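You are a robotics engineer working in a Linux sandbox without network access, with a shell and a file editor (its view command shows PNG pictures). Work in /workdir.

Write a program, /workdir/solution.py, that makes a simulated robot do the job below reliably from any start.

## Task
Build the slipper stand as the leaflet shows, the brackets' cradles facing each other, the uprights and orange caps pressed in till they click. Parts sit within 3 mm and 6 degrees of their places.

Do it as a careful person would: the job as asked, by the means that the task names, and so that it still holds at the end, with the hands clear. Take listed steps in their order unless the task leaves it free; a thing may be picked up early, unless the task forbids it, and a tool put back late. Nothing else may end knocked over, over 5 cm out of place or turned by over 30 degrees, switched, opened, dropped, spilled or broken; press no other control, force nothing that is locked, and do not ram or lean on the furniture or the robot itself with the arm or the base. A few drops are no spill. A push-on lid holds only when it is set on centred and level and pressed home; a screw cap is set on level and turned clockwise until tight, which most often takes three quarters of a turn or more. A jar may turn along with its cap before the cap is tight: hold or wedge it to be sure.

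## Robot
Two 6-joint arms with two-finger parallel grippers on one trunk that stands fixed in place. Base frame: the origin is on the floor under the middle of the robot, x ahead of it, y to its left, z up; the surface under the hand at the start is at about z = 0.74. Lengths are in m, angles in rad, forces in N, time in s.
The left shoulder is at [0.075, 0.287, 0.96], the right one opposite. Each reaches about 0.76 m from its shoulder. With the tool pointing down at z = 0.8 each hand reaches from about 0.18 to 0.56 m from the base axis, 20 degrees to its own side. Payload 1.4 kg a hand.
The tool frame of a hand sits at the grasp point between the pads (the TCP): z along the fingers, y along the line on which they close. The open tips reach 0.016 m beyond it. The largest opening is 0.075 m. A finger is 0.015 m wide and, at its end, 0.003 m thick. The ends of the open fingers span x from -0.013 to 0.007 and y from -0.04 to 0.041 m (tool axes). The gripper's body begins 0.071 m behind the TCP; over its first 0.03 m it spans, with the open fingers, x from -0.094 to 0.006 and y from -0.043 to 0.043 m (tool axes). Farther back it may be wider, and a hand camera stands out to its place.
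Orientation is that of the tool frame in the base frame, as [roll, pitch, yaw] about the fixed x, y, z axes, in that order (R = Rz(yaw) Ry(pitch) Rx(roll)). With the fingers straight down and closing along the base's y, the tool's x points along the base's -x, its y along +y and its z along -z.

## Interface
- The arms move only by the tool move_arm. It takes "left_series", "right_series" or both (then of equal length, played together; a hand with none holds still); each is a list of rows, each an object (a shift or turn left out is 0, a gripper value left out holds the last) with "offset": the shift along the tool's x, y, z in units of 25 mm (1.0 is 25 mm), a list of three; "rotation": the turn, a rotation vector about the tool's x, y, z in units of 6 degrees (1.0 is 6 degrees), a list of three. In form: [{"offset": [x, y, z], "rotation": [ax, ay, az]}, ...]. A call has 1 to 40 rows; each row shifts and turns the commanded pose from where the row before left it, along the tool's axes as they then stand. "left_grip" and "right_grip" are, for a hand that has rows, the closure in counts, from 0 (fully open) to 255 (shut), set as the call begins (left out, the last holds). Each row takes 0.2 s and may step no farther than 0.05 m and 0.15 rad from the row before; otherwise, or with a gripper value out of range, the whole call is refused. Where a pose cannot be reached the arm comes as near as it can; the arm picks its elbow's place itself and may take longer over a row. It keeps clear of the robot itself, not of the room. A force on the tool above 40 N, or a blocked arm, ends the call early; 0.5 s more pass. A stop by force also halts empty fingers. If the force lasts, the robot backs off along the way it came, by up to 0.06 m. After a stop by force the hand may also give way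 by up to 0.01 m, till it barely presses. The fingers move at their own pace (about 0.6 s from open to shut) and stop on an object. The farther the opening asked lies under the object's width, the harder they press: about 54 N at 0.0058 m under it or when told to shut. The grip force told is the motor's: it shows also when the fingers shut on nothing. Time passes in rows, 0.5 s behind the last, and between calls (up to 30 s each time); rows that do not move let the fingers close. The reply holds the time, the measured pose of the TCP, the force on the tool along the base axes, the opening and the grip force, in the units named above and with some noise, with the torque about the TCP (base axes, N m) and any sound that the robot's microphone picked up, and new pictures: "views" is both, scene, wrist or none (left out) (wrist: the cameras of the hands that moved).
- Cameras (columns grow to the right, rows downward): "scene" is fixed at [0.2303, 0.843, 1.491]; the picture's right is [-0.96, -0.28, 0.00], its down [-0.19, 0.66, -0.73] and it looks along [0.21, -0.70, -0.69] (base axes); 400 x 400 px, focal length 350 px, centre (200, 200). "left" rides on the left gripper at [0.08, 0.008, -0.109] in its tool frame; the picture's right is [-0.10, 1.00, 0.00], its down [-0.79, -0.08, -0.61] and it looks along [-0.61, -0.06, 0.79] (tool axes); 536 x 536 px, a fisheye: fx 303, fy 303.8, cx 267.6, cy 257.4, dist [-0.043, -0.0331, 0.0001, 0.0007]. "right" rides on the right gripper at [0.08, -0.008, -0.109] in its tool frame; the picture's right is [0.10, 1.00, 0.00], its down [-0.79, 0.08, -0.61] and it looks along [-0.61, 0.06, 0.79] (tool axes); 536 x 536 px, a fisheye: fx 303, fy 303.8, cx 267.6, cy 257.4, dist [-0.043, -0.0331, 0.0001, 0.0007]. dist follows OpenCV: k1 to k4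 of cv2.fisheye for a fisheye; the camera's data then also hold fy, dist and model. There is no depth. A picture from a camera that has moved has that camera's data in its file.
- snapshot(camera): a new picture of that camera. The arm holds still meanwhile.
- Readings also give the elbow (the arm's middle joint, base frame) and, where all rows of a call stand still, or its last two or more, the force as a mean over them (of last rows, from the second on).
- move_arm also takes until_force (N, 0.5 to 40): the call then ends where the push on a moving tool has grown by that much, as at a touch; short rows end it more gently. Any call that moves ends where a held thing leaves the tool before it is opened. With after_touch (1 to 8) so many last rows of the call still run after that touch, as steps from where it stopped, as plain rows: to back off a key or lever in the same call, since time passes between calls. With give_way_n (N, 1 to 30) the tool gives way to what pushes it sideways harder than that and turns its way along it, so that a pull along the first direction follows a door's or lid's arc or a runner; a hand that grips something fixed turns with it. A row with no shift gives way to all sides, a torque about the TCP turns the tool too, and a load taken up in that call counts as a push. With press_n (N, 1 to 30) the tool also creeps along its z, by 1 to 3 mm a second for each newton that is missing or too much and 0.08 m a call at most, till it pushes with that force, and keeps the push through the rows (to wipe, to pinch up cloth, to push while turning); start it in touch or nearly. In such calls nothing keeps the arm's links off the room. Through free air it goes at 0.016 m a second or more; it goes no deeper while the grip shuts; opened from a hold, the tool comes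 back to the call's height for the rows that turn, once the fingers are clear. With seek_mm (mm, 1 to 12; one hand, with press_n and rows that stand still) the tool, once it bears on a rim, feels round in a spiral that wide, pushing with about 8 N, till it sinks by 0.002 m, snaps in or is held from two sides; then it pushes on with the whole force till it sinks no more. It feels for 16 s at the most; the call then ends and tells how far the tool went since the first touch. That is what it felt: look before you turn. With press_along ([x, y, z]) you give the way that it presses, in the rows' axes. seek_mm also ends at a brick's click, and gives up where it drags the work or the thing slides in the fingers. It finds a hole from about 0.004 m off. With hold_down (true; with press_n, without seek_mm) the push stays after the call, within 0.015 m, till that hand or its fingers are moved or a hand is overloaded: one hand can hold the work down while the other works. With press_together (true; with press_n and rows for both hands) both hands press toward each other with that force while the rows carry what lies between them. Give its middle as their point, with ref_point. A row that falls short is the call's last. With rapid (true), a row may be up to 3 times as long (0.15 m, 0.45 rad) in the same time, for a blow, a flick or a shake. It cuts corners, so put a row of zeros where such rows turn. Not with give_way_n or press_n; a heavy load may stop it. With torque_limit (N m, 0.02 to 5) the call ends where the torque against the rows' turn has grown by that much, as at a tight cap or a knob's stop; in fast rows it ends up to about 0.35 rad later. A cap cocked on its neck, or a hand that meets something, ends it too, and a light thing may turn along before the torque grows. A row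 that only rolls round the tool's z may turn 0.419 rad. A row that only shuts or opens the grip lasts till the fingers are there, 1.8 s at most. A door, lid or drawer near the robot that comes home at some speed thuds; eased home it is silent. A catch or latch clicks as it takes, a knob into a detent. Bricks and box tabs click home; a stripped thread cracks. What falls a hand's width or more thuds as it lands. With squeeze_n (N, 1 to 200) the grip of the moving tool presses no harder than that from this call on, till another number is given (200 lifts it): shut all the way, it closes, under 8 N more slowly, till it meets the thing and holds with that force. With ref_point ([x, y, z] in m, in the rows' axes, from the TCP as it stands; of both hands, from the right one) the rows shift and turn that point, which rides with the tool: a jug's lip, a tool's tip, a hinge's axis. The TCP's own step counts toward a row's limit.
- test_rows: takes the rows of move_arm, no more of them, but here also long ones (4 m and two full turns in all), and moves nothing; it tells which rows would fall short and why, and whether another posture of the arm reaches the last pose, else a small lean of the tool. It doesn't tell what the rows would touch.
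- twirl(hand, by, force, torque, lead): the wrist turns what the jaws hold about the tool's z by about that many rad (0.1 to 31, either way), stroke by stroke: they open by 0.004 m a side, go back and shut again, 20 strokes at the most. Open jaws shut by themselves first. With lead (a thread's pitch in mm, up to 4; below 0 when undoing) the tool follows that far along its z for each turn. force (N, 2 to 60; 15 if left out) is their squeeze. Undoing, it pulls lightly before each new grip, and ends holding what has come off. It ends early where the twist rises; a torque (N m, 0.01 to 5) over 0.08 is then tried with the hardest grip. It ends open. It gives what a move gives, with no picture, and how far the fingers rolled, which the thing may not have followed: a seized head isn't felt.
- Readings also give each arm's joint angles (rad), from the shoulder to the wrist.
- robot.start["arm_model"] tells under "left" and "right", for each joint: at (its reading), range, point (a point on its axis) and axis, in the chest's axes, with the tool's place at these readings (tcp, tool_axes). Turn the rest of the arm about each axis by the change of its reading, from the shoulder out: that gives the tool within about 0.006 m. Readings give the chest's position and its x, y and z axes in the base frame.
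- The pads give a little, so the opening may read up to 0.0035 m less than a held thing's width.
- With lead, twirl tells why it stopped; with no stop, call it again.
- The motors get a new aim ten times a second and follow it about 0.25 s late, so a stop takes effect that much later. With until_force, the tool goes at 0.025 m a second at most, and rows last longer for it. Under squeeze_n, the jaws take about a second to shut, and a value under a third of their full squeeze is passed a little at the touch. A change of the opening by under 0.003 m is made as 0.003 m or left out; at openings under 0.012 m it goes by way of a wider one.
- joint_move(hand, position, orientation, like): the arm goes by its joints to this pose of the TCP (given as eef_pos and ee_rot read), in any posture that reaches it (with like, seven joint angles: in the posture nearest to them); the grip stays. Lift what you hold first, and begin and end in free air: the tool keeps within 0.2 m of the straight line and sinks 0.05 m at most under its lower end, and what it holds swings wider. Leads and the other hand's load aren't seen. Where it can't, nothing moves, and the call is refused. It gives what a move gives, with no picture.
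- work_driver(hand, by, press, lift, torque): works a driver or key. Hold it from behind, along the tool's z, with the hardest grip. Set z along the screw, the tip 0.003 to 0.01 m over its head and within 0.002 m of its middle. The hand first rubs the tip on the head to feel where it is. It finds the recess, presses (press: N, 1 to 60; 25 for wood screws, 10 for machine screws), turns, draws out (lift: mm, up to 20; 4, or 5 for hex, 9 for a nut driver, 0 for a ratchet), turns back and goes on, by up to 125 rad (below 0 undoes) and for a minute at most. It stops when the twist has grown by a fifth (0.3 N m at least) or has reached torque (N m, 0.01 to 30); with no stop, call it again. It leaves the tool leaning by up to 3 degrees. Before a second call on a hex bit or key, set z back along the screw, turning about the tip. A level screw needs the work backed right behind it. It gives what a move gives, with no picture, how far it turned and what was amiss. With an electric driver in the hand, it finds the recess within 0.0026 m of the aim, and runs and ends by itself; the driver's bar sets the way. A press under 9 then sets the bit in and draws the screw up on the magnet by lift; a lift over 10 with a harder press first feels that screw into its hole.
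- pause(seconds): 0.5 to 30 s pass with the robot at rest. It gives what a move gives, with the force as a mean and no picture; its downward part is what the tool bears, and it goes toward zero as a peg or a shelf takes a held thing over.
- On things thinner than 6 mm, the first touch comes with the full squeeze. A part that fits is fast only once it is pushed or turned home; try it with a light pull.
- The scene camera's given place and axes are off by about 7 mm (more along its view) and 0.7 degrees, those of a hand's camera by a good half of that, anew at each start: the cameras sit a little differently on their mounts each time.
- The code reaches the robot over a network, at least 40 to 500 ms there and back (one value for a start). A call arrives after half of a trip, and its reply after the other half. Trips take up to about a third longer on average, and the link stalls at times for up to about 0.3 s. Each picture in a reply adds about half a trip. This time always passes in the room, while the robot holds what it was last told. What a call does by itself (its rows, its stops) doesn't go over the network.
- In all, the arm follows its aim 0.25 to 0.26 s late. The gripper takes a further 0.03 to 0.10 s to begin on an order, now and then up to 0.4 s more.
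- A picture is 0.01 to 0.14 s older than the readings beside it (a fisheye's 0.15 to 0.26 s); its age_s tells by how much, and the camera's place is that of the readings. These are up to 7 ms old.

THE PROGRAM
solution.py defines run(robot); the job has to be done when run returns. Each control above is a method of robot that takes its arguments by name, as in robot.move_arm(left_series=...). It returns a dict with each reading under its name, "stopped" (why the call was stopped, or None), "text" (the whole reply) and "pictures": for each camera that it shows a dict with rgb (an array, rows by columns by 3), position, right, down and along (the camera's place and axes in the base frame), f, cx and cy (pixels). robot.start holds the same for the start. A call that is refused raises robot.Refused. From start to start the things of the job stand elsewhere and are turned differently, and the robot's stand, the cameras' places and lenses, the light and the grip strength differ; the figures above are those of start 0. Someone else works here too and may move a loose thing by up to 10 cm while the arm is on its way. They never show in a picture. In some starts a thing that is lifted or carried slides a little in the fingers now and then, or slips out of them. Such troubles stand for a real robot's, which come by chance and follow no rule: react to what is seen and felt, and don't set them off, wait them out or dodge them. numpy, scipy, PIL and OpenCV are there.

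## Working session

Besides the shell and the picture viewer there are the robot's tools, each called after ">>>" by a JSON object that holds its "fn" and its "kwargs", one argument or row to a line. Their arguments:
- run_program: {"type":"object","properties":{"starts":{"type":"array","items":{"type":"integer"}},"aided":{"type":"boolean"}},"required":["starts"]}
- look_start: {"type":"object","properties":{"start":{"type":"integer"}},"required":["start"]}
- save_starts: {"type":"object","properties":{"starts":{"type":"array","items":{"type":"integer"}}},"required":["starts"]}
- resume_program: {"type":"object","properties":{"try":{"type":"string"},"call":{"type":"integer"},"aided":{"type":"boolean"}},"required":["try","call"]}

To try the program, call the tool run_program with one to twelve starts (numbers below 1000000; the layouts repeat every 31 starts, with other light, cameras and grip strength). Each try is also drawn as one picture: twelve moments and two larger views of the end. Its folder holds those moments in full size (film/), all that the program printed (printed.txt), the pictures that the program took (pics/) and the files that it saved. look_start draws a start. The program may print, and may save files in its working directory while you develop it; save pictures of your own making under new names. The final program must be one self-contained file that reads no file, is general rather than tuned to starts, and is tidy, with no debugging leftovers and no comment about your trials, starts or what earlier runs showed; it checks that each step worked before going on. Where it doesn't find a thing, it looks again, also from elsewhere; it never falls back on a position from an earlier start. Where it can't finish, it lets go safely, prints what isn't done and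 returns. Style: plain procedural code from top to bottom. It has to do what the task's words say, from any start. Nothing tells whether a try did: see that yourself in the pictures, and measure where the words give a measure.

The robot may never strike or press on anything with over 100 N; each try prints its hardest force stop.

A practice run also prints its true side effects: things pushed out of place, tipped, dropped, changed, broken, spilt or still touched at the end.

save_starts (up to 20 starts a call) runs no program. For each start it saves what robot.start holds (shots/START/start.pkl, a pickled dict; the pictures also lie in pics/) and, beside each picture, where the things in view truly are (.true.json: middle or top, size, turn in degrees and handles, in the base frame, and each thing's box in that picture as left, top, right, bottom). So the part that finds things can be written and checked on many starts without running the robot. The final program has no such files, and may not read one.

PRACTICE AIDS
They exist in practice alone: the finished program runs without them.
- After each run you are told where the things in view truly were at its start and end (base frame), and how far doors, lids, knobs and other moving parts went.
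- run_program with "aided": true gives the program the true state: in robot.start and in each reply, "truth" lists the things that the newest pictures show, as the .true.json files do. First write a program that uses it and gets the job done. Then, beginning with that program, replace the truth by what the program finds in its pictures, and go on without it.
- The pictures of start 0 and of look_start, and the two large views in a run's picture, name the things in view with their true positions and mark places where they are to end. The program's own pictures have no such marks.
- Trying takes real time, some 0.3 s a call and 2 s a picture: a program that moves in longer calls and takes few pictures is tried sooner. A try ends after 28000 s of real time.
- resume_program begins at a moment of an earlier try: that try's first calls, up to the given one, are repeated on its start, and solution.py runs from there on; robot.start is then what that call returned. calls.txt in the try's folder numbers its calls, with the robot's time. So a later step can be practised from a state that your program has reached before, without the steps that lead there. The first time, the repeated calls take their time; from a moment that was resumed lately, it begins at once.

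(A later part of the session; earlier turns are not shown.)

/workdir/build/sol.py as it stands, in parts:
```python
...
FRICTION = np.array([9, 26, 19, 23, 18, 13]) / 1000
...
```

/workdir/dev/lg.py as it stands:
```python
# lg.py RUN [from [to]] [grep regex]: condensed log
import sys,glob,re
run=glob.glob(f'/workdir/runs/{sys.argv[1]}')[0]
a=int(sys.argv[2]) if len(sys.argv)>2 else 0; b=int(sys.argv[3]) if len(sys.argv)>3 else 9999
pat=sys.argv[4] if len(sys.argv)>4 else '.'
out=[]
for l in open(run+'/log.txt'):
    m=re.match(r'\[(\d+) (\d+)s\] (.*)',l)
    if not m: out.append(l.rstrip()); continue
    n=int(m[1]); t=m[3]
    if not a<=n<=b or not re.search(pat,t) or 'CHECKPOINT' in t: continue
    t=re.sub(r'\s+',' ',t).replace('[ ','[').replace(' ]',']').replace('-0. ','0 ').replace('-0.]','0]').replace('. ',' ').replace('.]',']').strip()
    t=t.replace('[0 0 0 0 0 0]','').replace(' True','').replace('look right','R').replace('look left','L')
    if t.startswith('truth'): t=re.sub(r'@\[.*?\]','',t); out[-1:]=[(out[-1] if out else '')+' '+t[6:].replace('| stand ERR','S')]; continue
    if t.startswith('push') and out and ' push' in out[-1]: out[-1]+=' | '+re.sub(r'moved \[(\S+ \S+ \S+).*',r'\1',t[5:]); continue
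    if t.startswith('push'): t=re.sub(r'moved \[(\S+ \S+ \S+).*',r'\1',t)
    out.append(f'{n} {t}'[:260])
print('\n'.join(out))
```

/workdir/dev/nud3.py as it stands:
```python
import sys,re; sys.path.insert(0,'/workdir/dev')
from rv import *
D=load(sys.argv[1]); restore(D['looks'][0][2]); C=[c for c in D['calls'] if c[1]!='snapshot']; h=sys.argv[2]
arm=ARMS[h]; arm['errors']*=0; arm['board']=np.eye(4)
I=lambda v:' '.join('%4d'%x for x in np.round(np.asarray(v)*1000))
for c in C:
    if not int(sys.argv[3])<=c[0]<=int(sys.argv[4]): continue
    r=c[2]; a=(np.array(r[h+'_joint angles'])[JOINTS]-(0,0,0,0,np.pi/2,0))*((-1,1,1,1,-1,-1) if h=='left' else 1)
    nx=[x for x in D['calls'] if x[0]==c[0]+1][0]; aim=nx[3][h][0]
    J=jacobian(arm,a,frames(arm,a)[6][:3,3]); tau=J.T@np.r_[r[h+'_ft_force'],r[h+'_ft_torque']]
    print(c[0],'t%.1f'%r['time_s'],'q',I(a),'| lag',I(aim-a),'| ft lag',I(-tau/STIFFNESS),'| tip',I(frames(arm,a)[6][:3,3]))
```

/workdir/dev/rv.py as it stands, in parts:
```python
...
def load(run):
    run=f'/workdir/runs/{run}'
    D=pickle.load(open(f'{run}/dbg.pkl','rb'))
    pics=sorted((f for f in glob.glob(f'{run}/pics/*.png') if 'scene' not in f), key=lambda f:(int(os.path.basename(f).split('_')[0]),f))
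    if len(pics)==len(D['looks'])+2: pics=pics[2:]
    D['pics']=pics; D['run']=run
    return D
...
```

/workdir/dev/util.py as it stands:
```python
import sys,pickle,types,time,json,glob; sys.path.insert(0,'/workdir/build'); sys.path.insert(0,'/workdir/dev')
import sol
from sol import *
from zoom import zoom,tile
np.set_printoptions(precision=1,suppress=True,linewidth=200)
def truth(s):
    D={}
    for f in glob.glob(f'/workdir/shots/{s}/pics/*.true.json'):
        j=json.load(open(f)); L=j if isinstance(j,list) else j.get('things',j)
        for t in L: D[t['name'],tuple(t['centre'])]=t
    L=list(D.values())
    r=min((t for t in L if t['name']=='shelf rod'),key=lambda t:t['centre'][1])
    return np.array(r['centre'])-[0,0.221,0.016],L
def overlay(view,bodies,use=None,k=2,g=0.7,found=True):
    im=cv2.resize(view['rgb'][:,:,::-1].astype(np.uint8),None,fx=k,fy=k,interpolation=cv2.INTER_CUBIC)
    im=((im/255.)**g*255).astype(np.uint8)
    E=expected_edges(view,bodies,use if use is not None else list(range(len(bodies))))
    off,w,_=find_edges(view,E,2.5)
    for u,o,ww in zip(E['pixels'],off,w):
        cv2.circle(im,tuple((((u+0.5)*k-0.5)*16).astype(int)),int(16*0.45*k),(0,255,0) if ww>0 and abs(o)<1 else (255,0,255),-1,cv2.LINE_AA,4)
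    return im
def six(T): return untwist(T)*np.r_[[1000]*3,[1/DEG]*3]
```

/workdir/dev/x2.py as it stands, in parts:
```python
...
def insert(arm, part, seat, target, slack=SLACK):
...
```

>>> {"fn": "resume_program", "kwargs": {
  "try": "013_start1",
  "call": 16
}}

```text
start 1: the program ran to its end; ended at 118 s after 41 calls; force stops 1, the hardest at 83 N; side effects: rack bottom is still touched; picture: runs/015_start1/film.png
truly, at the start (base frame, m): side bracket middle [0.455, -0.155, 0.772], turned -90.0 degrees; side bracket middle [0.455, -0.214, 0.772], turned 90.0 degrees; shelf rod middle [0.42, 0.281, 0.768], turned 0.0 degrees; shelf rod middle [0.42, 0.336, 0.768], turned 0.0 degrees; shelf rod middle [0.42, 0.391, 0.768], turned 0.0 degrees; shelf rod middle [0.42, 0.446, 0.768], turned 0.0 degrees; upright tube middle [0.455, -0.285, 0.827], turned -90.0 degrees; upright tube middle [0.455, -0.345, 0.827], turned -90.0 degrees; upright tube middle [0.535, -0.285, 0.827], turned -90.0 degrees; upright tube middle [0.535, -0.345, 0.827], turned -90.0 degrees; corner cap middle [0.317, -0.186, 0.764], turned 38.0 degrees; corner cap middle [0.404, -0.314, 0.764], turned -165.0 degrees; corner cap middle [0.332, -0.363, 0.764], turned 177.0 degrees; corner cap middle [0.316, -0.293, 0.764], turned 69.0 degrees; slipper stand bottom middle [0.45, 0.06, 0.775], turned -90.0 degrees; slipper stand board middle [0.42, 0.06, 0.755], turned -90.0 degrees
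truly, at the end (base frame, m): side bracket middle [0.455, -0.156, 0.772], turned -90.0 degrees; side bracket middle [0.455, -0.214, 0.772], turned 90.0 degrees; shelf rod middle [0.42, 0.281, 0.768], turned 0.0 degrees; shelf rod middle [0.42, 0.336, 0.768], turned 0.0 degrees; shelf rod middle [0.42, 0.391, 0.768], turned 0.0 degrees; shelf rod middle [0.42, 0.446, 0.768], turned 0.0 degrees; upright tube middle [0.455, -0.285, 0.827], turned -90.0 degrees; upright tube middle [0.455, -0.345, 0.827], turned -90.0 degrees; upright tube middle [0.535, -0.285, 0.827], turned -90.0 degrees; upright tube middle [0.535, -0.345, 0.827], turned -90.0 degrees; corner cap middle [0.317, -0.186, 0.764], turned 38.0 degrees; corner cap middle [0.404, -0.314, 0.764], turned -165.0 degrees; corner cap middle [0.332, -0.363, 0.764], turned 177.0 degrees; corner cap middle [0.316, -0.293, 0.764], turned 69.0 degrees; slipper stand bottom middle [0.453, 0.048, 0.775], turned -90.0 degrees; slipper stand board middle [0.42, 0.06, 0.755], turned -90.0 degrees
5.4] None  []
10 [  1. 112.   7.  97.  10.  -2.] lead 78 [ 3.4 -3.1 16.1] [  57.8 -149.7   55.5] None  []
14 [ -1. 137.  23. 120.  12.  -2.] lead 100 [ 2.8 -1.1 18. ] [  57.5 -149.    55.2] None  []
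16.0 [  1. 131.  68. 107.  15.  -1.] lead 111 [ 3.  -0.5 19.5] [  56.2 -149.2   54.7] None  []
17.0 [ -1. 141.  62. 117.  16.  -1.] lead 115 [ 3.4 -1.5 20.7] [  55.7 -148.2   53.6] None  []
18.0 [ -1. 148.  67. 122.  17.  -1.] lead 121 [ 1.5 -2.1 20.6] [  55.5 -148.1   53.5] None  []
19.0 [ -2. 153.  74. 126.  18.  -2.] lead 126 [ 2.3 -1.2 22. ] [  55.8 -147.2   52.9] None  []
20.0 [ -1. 163.  72. 133.  19.  -1.] lead 132 [ 1.8  0.  21.7] [  55.6 -146.4   52.3] None  []
21.0 [ -2. 169.  74. 141.  20.  -2.] lead 137 [-1.2  1.6 23. ] [  56.  -145.6   51.5] None  []
22.0 [ -1. 180.  71. 149.  22.  -1.] lead 143 [ 3.4 -0.6 24.4] [  55.3 -144.8   51. ] None  []
23.0 [ -2. 184.  80. 154.  22.  -4.] lead 148 [ 2.9 -1.4 25.7] [  55.9 -143.8   50.6] None  []
24.0 [  0. 186.  96. 151.  25.  -2.] lead 154 [ 2.  -0.9 27.8] [  54.8 -144.6   50.4] None  []
25.0 [0. 0. 0. 0. 0. 0.] lead 0 [ 2.4 -1.3  3.2] [  51.6 -142.3   35.9] stopped in row 1 (left hand): the force on the tool passed its limit at 83 N (the readings are from after the stop); the commanded pose is now the measured one  []
resync [0. 0. 0. 0. 0. 0.] lead 0 [ 2.4 -1.3  3.2] [  51.6 -142.3   35.9] stopped in row 1 (left hand): the force on the tool passed its limit at 83 N (the readings are from after the stop); the commanded pose is now the measured one  []
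built-in [  1.  38. -92.  73.   2.  10.] lead 3 [-4.3  2.9 24.3] [  50.6 -143.3   33.1] None  []
107.4 [-4.3, 2.9, 24.3] ['chest axes: [[1.0, 0.0, 0.0006], [0.0, 1.0, -0.0002], [-0.0006, 0.0002, 1.0]]', 'stops so far: 1, the hardest at 83 N']
built-in [  2.  37. -95.  78.   3.  11.] lead 4 [-6.9  5.3 30.1] [  50.7 -143.5   31.8] None  []
111.1 [-6.9, 5.3, 30.1] ['chest axes: [[1.0, 0.0, 0.0007], [0.0, 1.0, -0.0003], [-0.0007, 0.0003, 1.0]]', 'stops so far: 1, the hardest at 83 N']
built-in [  3.  34. -93.  78.   3.  11.] lead 6 [-8.7  7.9 31.3] [  50.1 -143.9   30.2] None  []
114.8 [-8.7, 7.9, 31.3] ['chest axes: [[1.0, 0.0, 0.0007], [0.0, 1.0, -0.0003], [-0.0007, 0.0003, 1.0]]', 'stops so far: 1, the hardest at 83 N']
built-in [  2.  36. -95.  80.   3.  11.] lead 5 [-9.2  7.9 31.5] [  50.8 -143.6   30.8] None  []
118.4 [-9.2, 7.9, 31.5] ['chest axes: [[1.0, 0.0, 0.0007], [0.0, 1.0, -0.0003], [-0.0007, 0.0003, 1.0]]', 'stops so far: 1, the hardest at 83 N']
```

```bash
cd /workdir && for r in 013_start8 013_start11 013_start27; do echo == $r; python dev/lg.py $r 0 9999 'PLAN|push|snap|PRESS_HOME|SURVEY|LOST|INSPECT|blocked|reach|PUT False|PICK False' | cut -c1-170 | grep -v '^[0-9]* push 0 [^|]*$' | sed -e 's/grasp //' -e 's/ cpu.*//' -e 's/TEXT move_arm //' ; done
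```

```text
== 013_start8
16 PLAN tube2 left cost 13.2 [-1 2 17 72 124 -26] to [125 150 101 0 0 50] final
46 push 5 1 -0.6 0.4 | 9 0.4 0.5 -0.2 | 13 -1.5 0.3 -0.8 | 17 -1.6 -0.7 -1.4 | 21 -3.3 1.3 -5
51 heard: snap
51 push 25 -1.3 -0.4 -2.1 | 0 5.6 -1.6 8.5 | 0 0.4 0.2 0
56 PLAN tube3 right cost 12.9 [-2 0 17 12 140 -4] to [-65 151 101 0 0 70] final
79 push 5 1.4 0.2 0.9 | 9 -0.9 0.2 -0.1 | 0 -1.1 -0.1 -1.4 | 5 0.2 0.6 0.6 | 9 -0.6 -0.3 -0.2 | 13 0.4 -1.5 -0.3
99 heard: snap
99 push 17 -1.8 -1.2 -1.6 | 0 1.4 2 -0.2 | 0 0.5 0 -0.2
104 PLAN tube5 right cost 11.7 [-1 0 33 -13 150 4] to [127 -151 101 0 0 20] final
130 push 5 -8.2 -4.3 -15 | 9 0.3 -0.4 0.2 | 13 -1.1 0.1 0.1 | 17 -0.5 -0.7 0.1
134 heard: snap
134 push 21 1.8 1.3 -5 | 0 2.9 2.4 0 | 0 -0.2 0.1 0.1
139 PLAN tube4 right cost 11.0 [0 -1 -12 -105 -125 -19] to [-65 -150 101 0 0 -160] final
167 push 5 0.6 0 0 | 9 0 0.1 0.2
169 heard: snap
169 push 13 -0.2 -0.3 -1 | 0 -1.2 -0.5 -0.5 | 0 -0.4 0.3 -0.1
179 SURVEY tube tube2 2/2 tube3 0/0 tube4 28/40 tube5 21/36 tube2 25/31 tube3 23/31 tube4 0/0 tube5 28/34
179 PLAN bracket11 right cost 13.4 [27 -2 19 -177 0 31] to [30 -150 156 0 0 180] final
184 INSPECT bracket11 [([35, -275, 0, 0, 0, 10, 0, -10, 0], (127.9)), ([35, -270, 0, 0, -1, 10, 0, 10, 1], (54.7)), ([39, -273, 29, 0, 0, -10, 0, 10, 0], (9.8))] ERR[0.1 
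184 PLAN bracket11 right cost 13.5 [27 -2 19 -177 0 31] to [30 -150 156 0 0 180] final
212 push 5 0.1 0.1 0.2 | 9 -0.2 -0.4 0.3 | 0 0.5 -0.4 -1.4 | 0 -0.3 0.3 0.1
219 PLAN bracket10 left cost 17.9 [-26 -2 19 0 170 0] to [31 150 156 0 0 0] final
223 INSPECT bracket10 [([35, -216, 2, 0, 0, 10, 0, 10, 0], (90.9)), ([35, -219, 1, 0, 1, 10, 0, -10, 1], (27.3)), ([40, -218, 44, 0, 0, -10, 0, 10, 0], (15.7))] ERR[0.1 -
223 PLAN bracket10 right cost 25.9 [-21 -13 39 -110 110 30] to [-24 -252 0 0 0 -36]
248 PLAN bracket10 left cost 12.9 [-26 -2 19 0 170 0] to [30 150 156 0 0 0] final
280 push 5 0 -0.3 -0.1 | 9 -0.1 0.4 -0.3 | 0 -0.1 0.3 0.3 | 0 0.1 -0.4 0.1
291 SURVEY bracket bracket10 79/94 bracket11 0/0 bracket10 0/0 bracket11 159/163
291 PLAN rod7 left cost 10.6 [-4 0 60 0 90 0] to [93 0 177 78 54 -55] final
320 PLAN rod8 left cost 10.6 [-4 0 60 0 90 0] to [51 0 177 78 54 -55] final
347 PLAN rod9 left cost 10.6 [-4 0 -60 0 90 0] to [9 1 177 74 62 -62] final
375 PLAN rod6 left cost 11.1 [-4 1 60 8 90 -8] to [-33 1 177 81 47 -47] final
413 SURVEY rod rod6 98/98 rod7 43/47 rod8 90/94 rod9 95/101 rod6 110/113 rod7 76/84 rod8 114/121 rod9 92/95
413 PLAN cap13 left cost 9.2 [-3 4 11 76 132 -20] to [125 150 201 0 0 60] final
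418 INSPECT cap13 [([-60, -334, 16, 0, 0, 10, 0, 10, 0], (26.6)), ([-60, -333, 13, 0, -8, 6, 10, 0, 0], 0), ([-61, -335, 13, 6, 6, 6, -7, 7, 0], 0)] ERR[0 -0.1 -0.2]@[-60
418 PLAN cap13 left cost 9.2 [-3 4 11 76 132 -20] to [125 150 201 0 0 50] final
442 heard: snap
442 push 5 -1.2 -0.9 -7.4 | 0 -0.9 -0.2 0 | 0 0.1 0.2 0.1
447 PLAN cap12 left cost 9.7 [-3 4 11 76 132 -20] to [-64 151 201 0 0 70] final
452 INSPECT cap12 [([-13, -333, 15, 0, 0, 10, 0, 10, 0], (28.0)), ([-13, -332, 13, 0, -8, 6, 10, 0, 0], (4.9)), ([-13, -333, 13, -8, 0, 6, 0, -10, 0], (2.5))] ERR[-0.1 -0
452 PLAN cap12 left cost 9.7 [-3 4 11 76 132 -20] to [-64 151 201 0 0 70] final
482 push 5 1.3 -1.5 0.7 | 9 0.1 0.3 -0.1 | 0 -0.1 0.4 -0.4 | 5 1.1 -0.5 0.5 | 9 -0.2 -0.7 0.1 | 0 0.1 0.5 -0.1 | 5 0.2 -0.7 0.4 | 9 -0.3 0.2 -0.1 | 13 -0.7 0.1 -0.5 | 17 
523 heard: snap
523 push 25 -0.6 -0.5 -1.5 | 0 3 -0.2 4.4 | 0 -0.1 0 0.1
528 PLAN cap15 right cost 9.8 [-3 4 11 64 138 -17] to [125 -150 201 0 0 80] final
533 INSPECT cap15 [([-44, -419, 16, 0, 0, 10, 0, 10, 0], (29.5)), ([-43, -419, 13, 0, -8, 6, 10, 0, 0], (5.3)), ([-43, -419, 13, -8, 0, 6, 0, -10, 0], (3.4))] ERR[0.1 -0.
533 PLAN cap15 right cost 9.8 [-3 4 11 64 138 -17] to [125 -150 201 0 0 80] final
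557 push 5 0.6 -0.4 0.2 | 9 -0.6 0.6 0.2 | 13 -0.8 -1.2 -0.3 | 17 -1.1 -0.1 -1.1 | 21 -0.4 -1.1 -2 | 25 -1.1 0.9 -3.6
563 heard: snap
563 push 29 0.2 -1.2 -1.2 | 0 3.5 1.9 6.1 | 0 0.1 -0.1 -0.1
568 PLAN cap14 left cost 12.9 [-8 0 3 163 0 76] to [-65 -149 201 0 0 10] final
572 INSPECT cap14 [([-109, -372, 12, 4, 9, 0, -9, 4, 0], (17.2)), ([-109, -372, 12, 4, 9, 0, -9, 4, 0], (17.2)), ([-110, -373, 13, 4, 7, 6, -9, 5, 0], 0)] ERR[-0.8 -1.2 -
572 PLAN cap14 left cost 12.8 [-8 0 3 163 0 76] to [-65 -149 201 0 0 10] final
598 push 5 0.2 -0.6 -3 | 9 0.2 0.5 -0.7 | 13 0.2 0.5 -1.1 | 17 -0.9 -1 -0.8
602 left hand out of reach, approached as far as the arm can: row 2 (row 2: the arm would meet the robot's body; short by 0.009 m and 0.035 rad)
603 push 21 3.1 1.7 -0.3
604 left hand out of reach, approached as far as the arm can: row 4 (row 4: the arm would meet the robot's body; short by 0.03 m and 0.105 rad)
605 push 25 -0.3 -0.4 -0.9
606 left hand out of reach, approached as far as the arm can: row 3 (row 3: the arm would meet the robot's body; short by 0.012 m and 0.035 rad)
607 push 29 -0.4 -0.3 -0.4 | 0 0.7 0.4 0 | 0 0.3 0.4 0 | 8 -1.3 -0.6 -0.7
633 heard: snap
633 push 12 -0.6 0.3 -1.1 | 0 1 1 0.7
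635 PRESS_HOME None
640 SURVEY cap cap12 21/22 cap13 18/18 cap14 0/0 cap15 0/0 cap12 0/0 cap13 0/0 cap14 19/19 cap15 19/20
== 013_start11
16 PLAN tube2 left cost 15.1 [-1 2 2 56 120 -26] to [125 150 101 0 0 50] final
45 heard: snap
45 push 5 -10.2 -1.2 -18.3 | 0 -1.3 1.4 -2.3 | 0 -0.2 -0.2 0.1
50 PLAN tube3 right cost 18.1 [-2 -1 -13 -21 119 12] to [-68 148 101 0 0 41] final
78 push 5 -0.5 1.5 1.2 | 9 -1.7 0 -0.9 | 13 -0.6 -2.1 -2.4
81 heard: snap
81 push 17 -0.8 -1.1 -2.1 | 0 3.4 1.8 2.4 | 0 1 -0.5 0.3
86 PLAN tube5 right cost 13.4 [-2 -1 17 -24 138 9] to [126 -151 101 0 0 11] final
112 push 5 -5.6 -4.5 -16.8 | 9 -0.3 0.9 0.1 | 13 -0.6 -1 -0.3
115 heard: snap
115 push 17 -3.5 0.8 -3 | 0 4.1 -0.4 1 | 0 1.1 -2 4.4
120 PLAN tube4 right cost 11.7 [-1 0 33 -13 150 4] to [-66 -152 101 0 0 30] final
146 push 5 -4 -5.1 -15.3 | 9 0.1 -0.8 -1.5 | 13 -0.1 -0.4 0 | 17 -0.7 -0.3 -0.3
150 heard: snap
150 push 21 -1.8 -1.7 -2.5 | 0 1.1 2.5 0.8 | 0 0.1 -0.3 0.1
160 SURVEY tube tube2 0/0 tube3 0/0 tube4 28/44 tube5 31/44 tube2 36/40 tube3 19/29 tube4 4/4 tube5 0/0
160 PLAN bracket10 right cost 14.6 [28 -2 18 -174 0 47] to [24 -155 156 0 0 180] final
165 INSPECT bracket10 [([35, -275, 1, 0, 0, 10, 0, -10, 0], (167.7)), ([34, -270, 3, 0, -1, 10, 0, 10, 1], (22.9)), ([35, -291, 25, 0, 10, -2, 0, -2, -10], (17.7))] ERR[-
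165 PLAN bracket10 right cost 14.3 [28 -2 18 -174 0 47] to [24 -155 156 0 0 180] final
190 push 5 1.5 -1.6 -0.4 | 9 -2.4 1.2 0.1 | 0 0.8 -0.4 1.6 | 0 -0.1 -0.4 1.8
197 PLAN bracket10 right cost 13.6 [28 -2 18 -174 0 47] to [24 -156 156 0 0 180] final
223 push 5 -2.7 -2.3 -15.4 | 9 -0.9 0.3 -3.3 | 0 0.4 -0.3 -0.8 | 0 0.3 0.1 0.1
230 PLAN bracket11 right cost 26.9 [-21 -15 37 -104 104 38] to [-64 -252 0 0 0 -60]
234 INSPECT bracket11 [([35, -215, 1, 0, 0, 10, 0, 10, 0], (133.9)), ([32, -214, 33, 0, 0, -10, 0, 10, 0], 0), ([35, -218, 3, 0, 1, 10, 0, -10, 1], 0)] ERR[0.2 -0.1 1]@[3
234 PLAN bracket11 right cost 26.9 [-21 -15 37 -104 104 38] to [-64 -252 0 0 0 -60]
260 PLAN bracket11 left cost 13.8 [-2 -2 19 0 160 0] to [25 142 156 0 0 0] final
286 push 5 -2.3 0.7 -13.9 | 9 0.4 0 -1.8 | 0 0.2 -0.5 -3.4 | 0 -0.4 0.4 0.3
297 SURVEY bracket bracket10 0/0 bracket11 136/174 bracket10 153/158 bracket11 0/0
297 PLAN rod7 left cost 10.8 [-4 0 -60 0 90 0] to [87 -8 177 81 47 -47] final
328 PLAN rod8 left cost 10.8 [-4 0 -60 0 90 0] to [45 -8 177 78 54 -55] final
361 PLAN rod6 left cost 10.8 [-4 0 -60 0 90 0] to [2 -8 177 78 54 -54] final
387 PLAN rod9 left cost 11.0 [-4 0 -60 0 90 0] to [-40 -8 177 78 54 -54] final
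424 SURVEY rod rod6 106/119 rod7 84/87 rod8 97/98 rod9 110/113 rod6 108/118 rod7 106/128 rod8 116/123 rod9 96/110
424 PLAN cap13 left cost 9.9 [-3 6 10 72 124 -26] to [119 142 201 0 0 60] final
429 INSPECT cap13 [([-125, -285, 19, 0, 0, 10, 0, 10, 0], (29.2)), ([-125, -285, 20, 0, 0, 10, 0, 10, 0], 0)] ERR[0.2 0 -0.6]@[-125 -285 16] y-90.0 t0
429 PLAN cap13 left cost 9.9 [-3 6 10 72 124 -26] to [119 142 201 0 0 60] final
453 push 5 0.9 -0.3 -4.3 | 9 -0.2 0 0.9 | 0 -0.1 -1 -2.9 | 5 -4.7 0.1 -7.5 | 9 0.1 0.7 0.7 | 0 -0.1 -1.8 -2.2 | 5 -2.1 -0.2 -6.1 | 9 -0.4 0.1 0.4 | 13 -0.8 -0.2 -0.3
481 heard: snap
481 push 17 0.9 1.2 -0.4 | 0 1.6 -0.5 -2.6 | 0 -0.3 0 0.3
486 PLAN cap15 left cost 9.6 [-1 5 11 100 119 -27] to [-71 142 201 0 0 90] final
491 INSPECT cap15 [([-114, -326, 16, 0, 0, 10, 0, 10, 0], (27.9)), ([-113, -326, 13, -6, 5, 6, -7, -7, 0], 0), ([-113, -327, 13, -8, 0, 6, 0, -10, 0], 0)] ERR[0.1 0 -0.2]
491 PLAN cap15 left cost 9.6 [-1 5 11 100 119 -27] to [-71 142 201 0 0 90] final
518 push 5 -1.7 -1.5 -4.8 | 9 0.2 0.3 0 | 13 0.2 -0.6 0 | 17 -0.9 1.2 -3.3 | 21 -1.8 -0.8 -2.3 | 25 0.2 -1 0.3 | 29 -0.3 0.6 0.2 | 0 2.7 0.7 2.3 | 0 -0.2 0.5 0.1 | 8 0.7 
551 heard: snap
551 push 20 -0.8 -0.3 -1.6 | 0 0.5 0.9 -1
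553 PRESS_HOME None
553 PLAN cap12 right cost 12.2 [-7 -4 8 -34 126 16] to [118 -158 201 0 0 0] final
558 INSPECT cap12 [([-13, -411, 15, 0, 0, 10, 0, 10, 0], (30.2)), ([-13, -412, 13, 0, 8, 6, -10, -1, 0], 0), ([-12, -412, 13, -5, 6, 6, -8, -6, 0], 0)] ERR[0.2 -0.5 -0.3]
558 PLAN cap12 right cost 12.2 [-7 -4 8 -34 126 16] to [118 -158 201 0 0 0] final
580 push 5 -1.4 -1.5 -6.7 | 9 0.2 -0.4 0 | 13 -1.3 -0.4 -0.5 | 17 -0.7 -1.1 -1.9 | 21 -1.1 -0.1 -3.2
585 heard: snap / stopped in row 2 (right hand): the arm was blocked (hand on something outside); the commanded pose is now the measured one
585 push 25 0 1.3 0.3 | 0 2.2 -0.7 2.5 | 0 -0.2 0.4 0.3
590 PLAN cap14 right cost 8.9 [-3 -1 11 -14 159 2] to [-72 -157 201 0 0 20] final
594 INSPECT cap14 [([-89, -401, 16, 0, 0, 10, 0, 10, 0], (27.6)), ([-88, -400, 13, 0, -8, 6, 10, 0, 0], 0), ([-88, -401, 13, 6, -6, 6, 7, 7, 0], 0)] ERR[0.3 -0.2 -0.2]@[-
594 PLAN cap14 right cost 8.9 [-3 -1 11 -14 159 2] to [-72 -158 201 0 0 20] final
619 push 5 -0.3 0.5 0.2 | 9 0.3 -0.6 0
621 heard: snap
621 push 13 -0.4 0.4 -1 | 0 0 -0.1 -0.8 | 0 0.3 -0.1 -0.3
631 SURVEY cap cap12 17/17 cap13 6/11 cap14 32/34 cap15 13/13 cap12 12/12 cap13 17/17 cap14 15/16 cap15 28/28
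== 013_start27
18 PLAN tube2 left cost 12.2 [-1 1 17 60 129 -22] to [125 150 101 0 0 60] final
48 push 5 0.8 1.3 0.2 | 9 0.2 -0.4 0.2
50 heard: snap
50 push 13 -1.1 0.2 -1.4 | 0 0.9 -2.7 -0.5 | 0 -0.1 0.6 0
55 PLAN tube4 right cost 14.4 [-2 1 2 23 128 -11] to [-65 150 101 0 0 90] final
81 push 5 -5 -5.6 -16.2 | 9 -0.1 -0.1 -0.6 | 13 0.8 -1.3 -0.7
84 heard: snap
84 push 17 -2 0.6 -0.7 | 0 3.4 0.6 0.6 | 0 0.4 -0.3 0.1
89 PLAN tube5 right cost 11.7 [-1 0 33 -13 150 4] to [127 -152 101 0 0 21] final
112 push 5 -8.8 -6.8 -15.7
113 heard: snap
113 push 9 0 0.7 -1.5 | 0 0 -2.2 -0.7 | 0 -0.7 1.1 0.1
118 PLAN tube3 right cost 10.8 [0 1 -12 105 -125 19] to [-68 -153 101 0 0 -120] final
143 push 5 3.9 -4.4 -10.1 | 9 1.4 -1.1 -6.7 | 13 0.2 -0.2 -0.4 | 17 0.1 0 0.1
147 heard: snap
147 push 21 -0.1 0.3 -1.5 | 0 -2.7 0.4 0.6 | 0 -0.1 -0.1 0.3
157 SURVEY tube tube2 2/2 tube3 19/40 tube4 0/0 tube5 19/35 tube2 23/33 tube3 0/0 tube4 21/31 tube5 0/0
157 PLAN bracket10 right cost 13.5 [27 -2 19 -177 0 31] to [28 -155 156 0 0 -180] final
162 INSPECT bracket10 [([35, -275, 1, 0, 0, 10, 0, -10, 0], (146.0)), ([35, -271, 1, 0, -1, 10, 0, 10, 1], (18.0)), ([36, -273, 28, 0, 0, -10, 0, 10, 0], 0)] ERR[0.1 -0.5
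162 PLAN bracket10 right cost 13.4 [27 -2 19 -177 0 31] to [28 -155 156 0 0 -180] final
187 push 5 -2.9 -0.4 -10.9 | 9 -0.5 -1.4 -6.2 | 0 1 0.1 -0.5 | 0 -0.2 0.1 0.1
194 PLAN bracket11 right cost 25.6 [-21 -13 39 -110 110 30] to [-24 -252 0 0 0 -36]
198 INSPECT bracket11 [([35, -215, 0, 0, 0, 10, 0, 10, 0], (154.0)), ([36, -216, 39, 0, 0, -10, 0, 10, 0], (89.3)), ([35, -219, 0, 0, 1, 10, 0, -10, 1], (72.2))] ERR[0.5 
198 PLAN bracket11 right cost 25.8 [-21 -13 39 -110 110 30] to [-24 -252 0 0 0 -36]
222 PLAN bracket11 left cost 12.8 [-26 -2 19 0 170 0] to [27 143 156 0 0 0] final
261 push 5 0.2 1 -0.4 | 9 0 -1.1 0.4 | 0 0 0.1 -0.7 | 0 0 0 0.1
272 SURVEY bracket bracket10 0/0 bracket11 81/97 bracket10 157/161 bracket11 0/0
272 PLAN rod7 left cost 10.6 [-4 0 -60 0 90 0] to [90 -7 177 78 54 -55] final
302 PLAN rod8 left cost 10.6 [-4 0 -60 0 90 0] to [48 -7 177 78 54 -55] final
329 PLAN rod6 left cost 10.8 [-4 0 -60 0 90 0] to [5 -6 177 78 54 -55] final
359 PLAN rod9 left cost 10.8 [-4 0 -60 0 90 0] to [-36 -6 177 74 62 -62] final
395 SURVEY rod rod6 108/111 rod7 84/87 rod8 96/98 rod9 109/112 rod6 73/83 rod7 68/73 rod8 123/127 rod9 91/94
395 PLAN cap12 left cost 8.9 [-3 4 11 76 132 -20] to [122 143 201 0 0 60] final
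400 INSPECT cap12 [([-46, -351, 15, 0, 0, 10, 0, 10, 0], (30.2)), ([-45, -351, 13, -6, -6, 6, 7, -7, 0], 0), ([-46, -351, 13, 5, 6, 6, -8, 7, 0], 0)] ERR[-0.1 0 -0.3]@[-4
400 PLAN cap12 left cost 8.9 [-3 4 11 76 132 -20] to [122 143 201 0 0 60] final
426 push 5 0.4 -0.2 0.1 | 9 -0.1 0.1 0 | 13 -0.9 0.2 -0.2
429 heard: snap
429 push 17 -0.3 0.3 -1 | 0 0.7 -0.4 -0.5 | 0 -0.1 0 0.1
434 PLAN cap13 left cost 8.9 [-1 2 12 86 148 -7] to [-68 144 201 0 0 70] final
439 INSPECT cap13 [([-108, -237, 15, 0, 0, 10, 0, 10, 0], (25.2)), ([-109, -236, 13, 6, -6, 6, 7, 7, 0], (3.4)), ([-108, -238, 13, -6, 6, 6, -7, -7, 0], 0)] ERR[-0.2 0.4 
439 PLAN cap13 left cost 9.0 [-1 2 12 86 148 -7] to [-68 144 201 0 0 70] final
468 push 5 -0.1 -0.8 0.2 | 9 0.2 0.4 0 | 13 -0.2 0.1 0 | 17 0.2 -0.4 -0.2 | 21 -0.3 -0.1 -1.7 | 25 -1.8 0.3 -1.8 | 29 0 -0.5 0.1 | 0 1.9 -0.3 3.1 | 0 -0.3 -0.2 -0.1 | 8 -
504 heard: snap
504 push 20 0.2 -0.2 -1.1 | 0 -0.1 0.6 -0.1
506 PRESS_HOME None
506 PLAN cap15 right cost 9.9 [-4 3 11 52 142 -14] to [121 -158 201 0 0 70] final
511 INSPECT cap15 [([-27, -429, 16, 0, 0, 10, 0, 10, 0], (28.3)), ([-26, -429, 13, -7, 4, 6, -5, -8, 0], (0.7)), ([-27, -429, 13, 6, -6, 6, 7, 7, 0], 0)] ERR[0.2 -0.1 -0.
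511 PLAN cap15 right cost 9.9 [-4 3 11 52 142 -14] to [121 -158 201 0 0 70] final
533 push 5 -0.6 -1.3 -5.3 | 9 0.4 -0.5 -0.5 | 13 -0.8 0 -0.9 | 17 -0.4 0.2 -0.2 | 21 -1.7 0 -1.6 | 25 -0.4 0 -5.7 | 29 0 -0.4 -0.8 | 0 1.5 2.8 8.6 | 0 0.5 -0.7 0.2 | 8 1.
562 heard: snap
562 push 16 -0.7 0.4 -1.4 | 0 1.9 0.4 3.2
564 PRESS_HOME None
564 PLAN cap14 right cost 9.4 [4 -3 11 -39 -146 -10] to [-68 -156 201 0 0 -170] final
568 INSPECT cap14 [([-103, -432, 16, 0, 0, 10, 0, 10, 0], (29.7)), ([-102, -433, 13, -8, -1, 6, 1, -10, 0], (0.3)), ([-103, -433, 13, 6, 6, 6, -7, 7, 0], 0)] ERR[0.2 -0.4
568 PLAN cap14 right cost 9.4 [4 -3 11 -39 -146 -10] to [-68 -156 201 0 0 -170] final
595 push 5 0.3 -0.2 -0.4 | 9 -1 0.4 -0.3 | 13 -1.3 0.6 -1.4 | 17 0.3 -0.2 -1.1
599 heard: snap
599 push 21 -0.5 -1 -1.5 | 0 1.8 1 1.6 | 0 0.3 -0.2 0
609 SURVEY cap cap12 0/0 cap13 13/13 cap14 26/26 cap15 16/18 cap12 18/18 cap13 28/28 cap14 13/13 cap15 12/12
```

```bash
cd /workdir && ls runs/015_start1 runs/015_start1/film runs/015_start1/pics | head -40; cat runs/015_start1/printed.txt | head -8
```

```text
runs/015_start1:
calls.txt
film
film.png
pics
printed.txt
solution.py

runs/015_start1/film:
00_0s.png
01_17s.png
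02_24s.png
03_37s.png
04_52s.png
05_60s.png
06_74s.png
07_79s.png
08_90s.png
09_101s.png
10_107s.png
11_118s.png

runs/015_start1/pics:
024_right.json
024_right.png
030_left.json
030_left.png
start [ -3.  55. -32. -27. -18. -10.] lead 20 [-3.3  3.3  4.4] [  58.7 -150.5   55.3] None  []
[-42.7  75.2  23.9  59.9  -1.4  -3.3]
5 [ -0.  77. -10.  71.   6.  -1.] lead 50 [-1.2  1.2  8. ] [  59.2 -149.5   55.4] None  []
10 [  1. 112.   7.  97.  10.  -2.] lead 78 [ 3.4 -3.1 16.1] [  57.8 -149.7   55.5] None  []
14 [ -1. 137.  23. 120.  12.  -2.] lead 100 [ 2.8 -1.1 18. ] [  57.5 -149.    55.2] None  []
16.0 [  1. 131.  68. 107.  15.  -1.] lead 111 [ 3.  -0.5 19.5] [  56.2 -149.2   54.7] None  []
17.0 [ -1. 141.  62. 117.  16.  -1.] lead 115 [ 3.4 -1.5 20.7] [  55.7 -148.2   53.6] None  []
18.0 [ -1. 148.  67. 122.  17.  -1.] lead 121 [ 1.5 -2.1 20.6] [  55.5 -148.1   53.5] None  []
```

View /workdir/runs/015_start1/film.png

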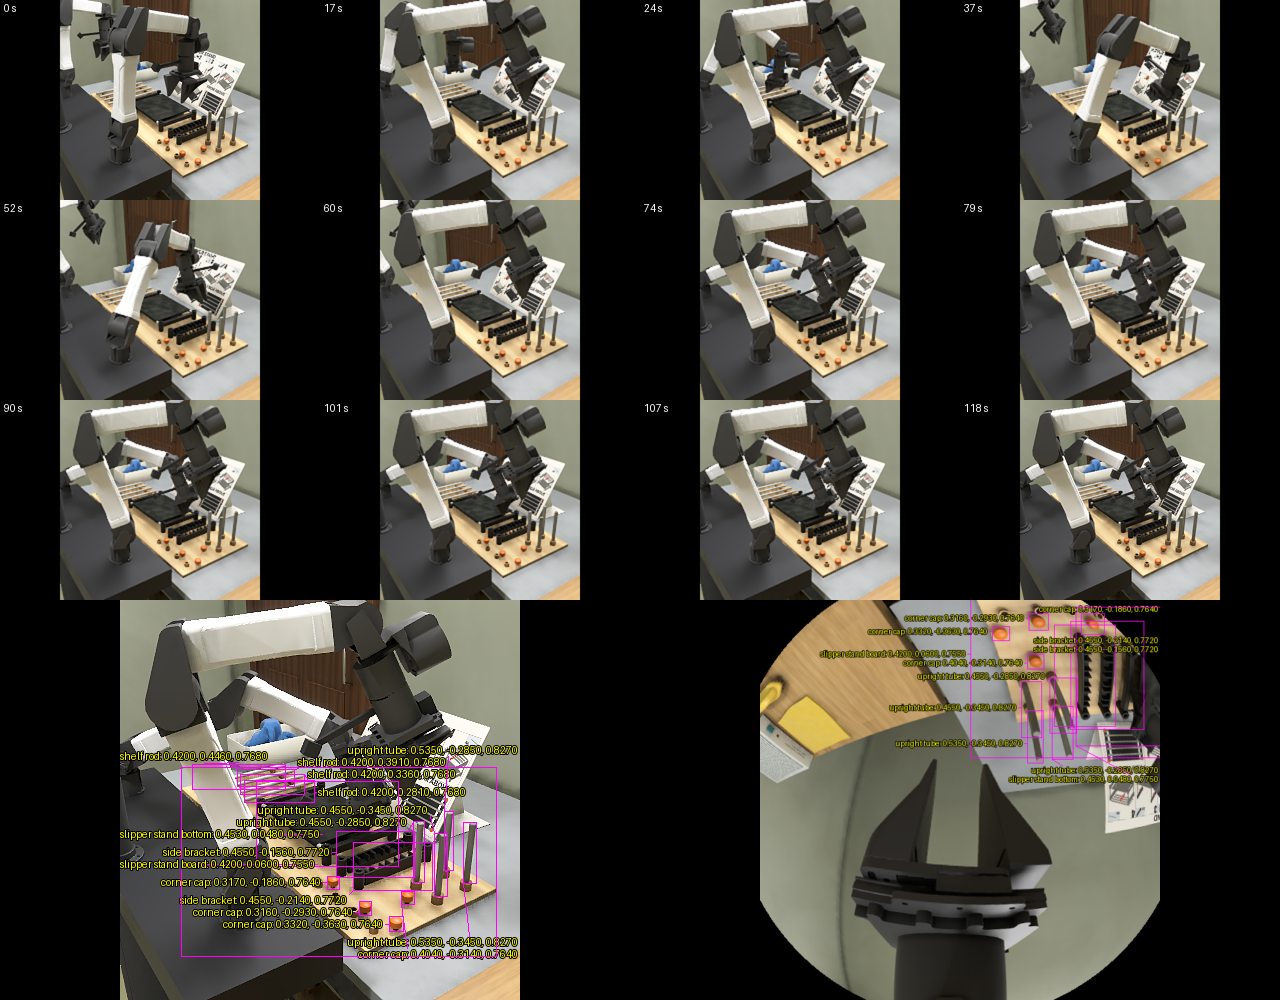

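```bash
cd /workdir && python dev/nud3.py 013_start1 right 160 184; sed -n 168,175p runs/013_start1/calls.txt; python - <<'E'
import pickle
D=pickle.load(open('/workdir/runs/013_start1/dbg.pkl','rb'))
for c in D['calls']:
    if c[0] in (170,171): print(c[0],c[1],[l for l in c[2]['text'].split('\n') if not l.startswith(('left','chest'))])
E
python dev/nud3.py 013_start8 right 100 101;  python dev/nud3.py 013_start8 left 600 616
```

```text
160 t461.0 q 1065  899 1037  517   -5   38 | lag    6  -30  104  -66   30  -12 | ft lag    2   40   14  -33    4   -9 | tip  346  222  880
161 t461.9 q 1065  901 1037  515   -4   37 | lag    6  -21  104  -70   29  -11 | ft lag   -3   36   13  -36    7   -5 | tip  347  223  879
162 t462.7 q 1066  901 1037  515   -4   37 | lag    5  -11  104  -76   29  -11 | ft lag   -2   43   18  -16   13   -7 | tip  346  223  879
163 t463.8 q 1059  920  997  546  -12   35 | lag   -2  -20   77    3    6   -1 | ft lag   -2    6  -14 -125   -5   -4 | tip  350  223  879
164 t464.9 q 1061  942  949  592  -16   31 | lag   -4    6  104   25    6   -1 | ft lag   -1   51   17  -46  -18    6 | tip  348  223  878
165 t465.9 q 1061  970  895  641  -19   28 | lag   -2   27  126   56    9   -2 | ft lag    3   75   37   29   -1  -11 | tip  348  223  876
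166 t467.0 q 1063 1005  824  705  -21   24 | lag   -3   47  158   70   13   -3 | ft lag   -4  100   47   17    9    1 | tip  346  223  875
167 t468.1 q 1065 1047  742  770  -23   21 | lag   -1   66  183   90   17   -5 | ft lag   -4  124   63   57    4    5 | tip  345  224  873
168 t469.1 q 1068 1100  641  841  -23   16 | lag   -2   82  216  101   20   -4 | ft lag   -9  158   85  105   22   -2 | tip  344  226  871
169 t470.2 q 1072 1162  538  911  -25   10 | lag   -1   99  232  115   21   -2 | ft lag    3  176   91   81   -2    3 | tip  341  226  864
170 t471.8 q 1065 1248  312 1018  -23   10 | lag   -1    0    0    0    0    0 | ft lag   -4   13    4  -38   12   -7 | tip  350  232  880
171 t472.7 q 1065 1285  255 1059  -21   10 | lag   -1  -37   57  -41   -2    0 | ft lag   -6   -2   -1   -1   17   -3 | tip  349  229  874
173 t475.3 q 1059 1187  368 1019  -25    7 | lag   -7   27 -105   75    2   -5 | ft lag   -4  -12   -8  -37    6   -3 | tip  350  226  897
175 t476.8 q 1059 1230  255 1005  -23    9 | lag   -7  -69    8  -59    0   -7 | ft lag   -3  -20  -10   -5    6   -6 | tip  359  241  912
176 t477.6 q 1058 1162  284  981  -23   10 | lag   -6  -12  -21   45    0   21 | ft lag   -4  -11   -5   10   10    3 | tip  362  244  945
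177 t478.7 q 1059 1175  295 1079  -25   24 | lag   -7   -4   42  -12    2   17 | ft lag   -6    2   -2  -49   15   -2 | tip  349  225  923
178 t479.6 q 1059 1216  250 1086  -23   14 | lag   -7  -24   87  -90    0  -15 | ft lag   -2    6    2  -20    7   -6 | tip  351  227  913
179 t480.4 q 1059 1227  229 1044  -23   10 | lag   -7  -27  108  -79    0  -11 | ft lag   -3    0   -1  -13    7   -4 | tip  357  237  918
180 t481.3 q 1059 1180  295 1040  -23   16 | lag   -7   20   42   14    0   14 | ft lag   -3    3    1  -13    9    1 | tip  354  232  924
181 t482.4 q 1059 1173  342 1047  -23   17 | lag   -3    5   -9   11    4   -7 | ft lag   -6   -8   -8  -64   14   -4 | tip  350  225  911
182 t483.4 q 1059 1168  387 1059  -23   17 | lag   -3   31   10   28    7   -4 | ft lag   -3    8   -1  -71   10   -8 | tip  345  217  898
183 t484.4 q 1059 1180  360 1072  -25   16 | lag   -5  -33   49  -50    2   -2 | ft lag    8    6    4   23  -17   -2 | tip  345  217  899
168 469.1 s move_arm
169 470.2 s move_arm
170 471.8 s move_arm
171 472.7 s joint_move
172 472.8 s snapshot
173 475.3 s move_arm
174 475.5 s snapshot
175 476.8 s move_arm
170 move_arm ['time_s: 471.8', 'right_eef_pos: [0.3503, 0.2319, 0.8796]', 'right_ee_rot: [3.112, 0.564, -2.089]', 'right_ft_force: [-2.0, -2.6, 1.9]', 'right_ft_torque: [0.18, -0.04, -0.03]', 'right_grip_width: 0.0119', 'right_grasp_force: 58.0', 'right_joint angles: [1.065, 1.248, 0.0, 0.312, 1.018, 1.548, 0.01]', 'right_elbow: [0.1908, -0.064, 1.044]', 'right hand out of reach, approached as far as the arm can: row 5 (row 5: the arm is stretched; short by 0.012 m and 0.017 rad)', "right joints allow a turn about the tool's z of: [0.349, -0.349]", 'stops so far: 2']
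171 joint_move ['time_s: 472.7', 'right_eef_pos: [0.3486, 0.2289, 0.8736]', 'right_ee_rot: [3.114, 0.541, -2.089]', 'right_ft_force: [-1.1, -0.3, -0.6]', 'right_ft_torque: [0.21, -0.08, 0.02]', 'right_grip_width: 0.0119', 'right_grasp_force: 57.7', 'right_joint angles: [1.065, 1.285, 0.0, 0.255, 1.059, 1.55, 0.01]', 'right_elbow: [0.192, -0.0609, 1.034]', 'stops so far: 2']
100 t193.2 q 1147 1049  766  679    5    7 | lag    2   -7   10   -3    3   -7 | ft lag    4   19   13   40   -3   -9 | tip  312  257  872
101 t194.2 q 1145 1052  759  682    3    7 | lag    1   -5   11  -10    1    2 | ft lag    3  -13  -20 -129   -7   -3 | tip  313  257  873
600 t1035.7 q -1372  518 1592 1063 -846 1428 | lag    1   74   54  -38  227    2 | ft lag   -4   69   41  -44  251  -13 | tip  286  -43  964
601 t1036.7 q -1374  520 1593 1061 -845 1431 | lag    3   89   68  -47  293    5 | ft lag    2   86   53  -41  297   -8 | tip  285  -44  962
602 t1037.7 q -1372  525 1595 1051 -841 1433 | lag   -1    0    0    0    0    0 | ft lag    7   90   57  -24  315   -1 | tip  285  -44  959
603 t1038.6 q -1370  524 1588 1065 -862 1426 | lag   -3    1    7  -14   21    7 | ft lag    1   11    9    5   44    2 | tip  288  -43  965
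604 t1040.0 q -1372  527 1597 1045 -841 1431 | lag    0   -1    0    0    0    1 | ft lag    3   93   58  -25  326    1 | tip  286  -45  958
605 t1040.9 q -1370  525 1590 1061 -862 1424 | lag   -2    1    7  -16   21    8 | ft lag    7    9    6    2   24    4 | tip  288  -43  964
606 t1042.1 q -1372  527 1600 1042 -841 1431 | lag   -1   -1    0    0    0    0 | ft lag    4   97   63  -10  337    0 | tip  285  -44  958
607 t1043.0 q -1372  525 1592 1058 -864 1424 | lag   -1    1    8  -16   23    7 | ft lag    1    9    4  -11   27    6 | tip  287  -43  964
608 t1044.0 q -1368  524 1590 1059 -865 1424 | lag    1  -13    4   -3    2    3 | ft lag   10    3    8   33    4   -3 | tip  289  -43  965
610 t1045.3 q -1367  524 1590 1059 -865 1424 | lag    2  -13    3   -2    3    4 | ft lag    5    1    4   22    7   -2 | tip  289  -42  965
611 t1046.7 q -1367  524 1590 1059 -865 1424 | lag    2  -13    3   -2    3    4 | ft lag    4   -2    2   18   -8   -5 | tip  289  -42  965
612 t1048.9 q -1421  496 1438 1290 -853 1349 | lag   -6  -31  -28   21   20  -17 | ft lag   -5  -11   -6    8  -20   -1 | tip  268  -47 1011
614 t1056.4 q -944  492 1056 1271   -7 -141 | lag    4   26  -23  -15   17  -21 | ft lag    3   -7  -17 -123   -2   -4 | tip  304  -46 1016
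615 t1057.6 q -946  492 1056 1269   -9 -147 | lag    6   26  -23  -13   19  -15 | ft lag    3   -6  -15 -109    2   -8 | tip  304  -46 1016
```

```bash
cd /workdir && cat > dev/lagstat.py <<'E'
import sys; sys.path.insert(0,'/workdir/dev')
from rv import *
np.set_printoptions(precision=0)
for run in sys.argv[1:]:
    D=load(run); L=[]
    for n,h,s,w in D['looks']:
        a=pickle.loads(s)[0][h]; L.append(np.r_[n,(a['aim']-a['q'])*1000])
    L=np.array(L); print(run,'min',L[:,1:].min(0),'max',L[:,1:].max(0),'bad',L[(np.abs(L[:,1:])>2000*FRICTION+20).any(1),0])
E
python dev/lagstat.py 013_start8 013_start11 013_start27 013_start1 012_start30 012_start14 012_start27
```

```text
013_start8 min [-14. -59. -30. -46. -30. -24.] max [17. 35. 39. 29. 28. 23.] bad []
013_start11 min [-15. -87. -43. -69. -47. -20.] max [21. 41. 65. 31. 26. 33.] bad [120. 199. 596. 628.]
013_start27 min [-16. -51. -47. -41. -26. -28.] max [15. 42. 39. 33. 25. 23.] bad []
013_start1 min [ -61. -132. -111.  -80.  -55.  -58.] max [ 17.  62. 129. 107.  45.  23.] bad [ 54.  57.  59.  61.  63.  65.  68.  70.  72.  75.  78.  80.  84.  86. 104. 106. 108. 110. 112. 114. 116. 118. 120. 122. 139. 148. 150. 152. 172. 174. 186. 197.]
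012_start30 min [ -17.  -71. -160.  -72.  -33.  -52.] max [ 19.  99. 171. 114.  46.  41.] bad [488. 554. 556. 563. 595. 599. 749.]
012_start14 min [-15. -60. -50. -36. -24. -25.] max [12. 41. 33. 48. 40. 22.] bad []
012_start27 min [-15. -56. -38. -41. -25. -24.] max [12. 35. 30. 29. 26. 23.] bad []
```

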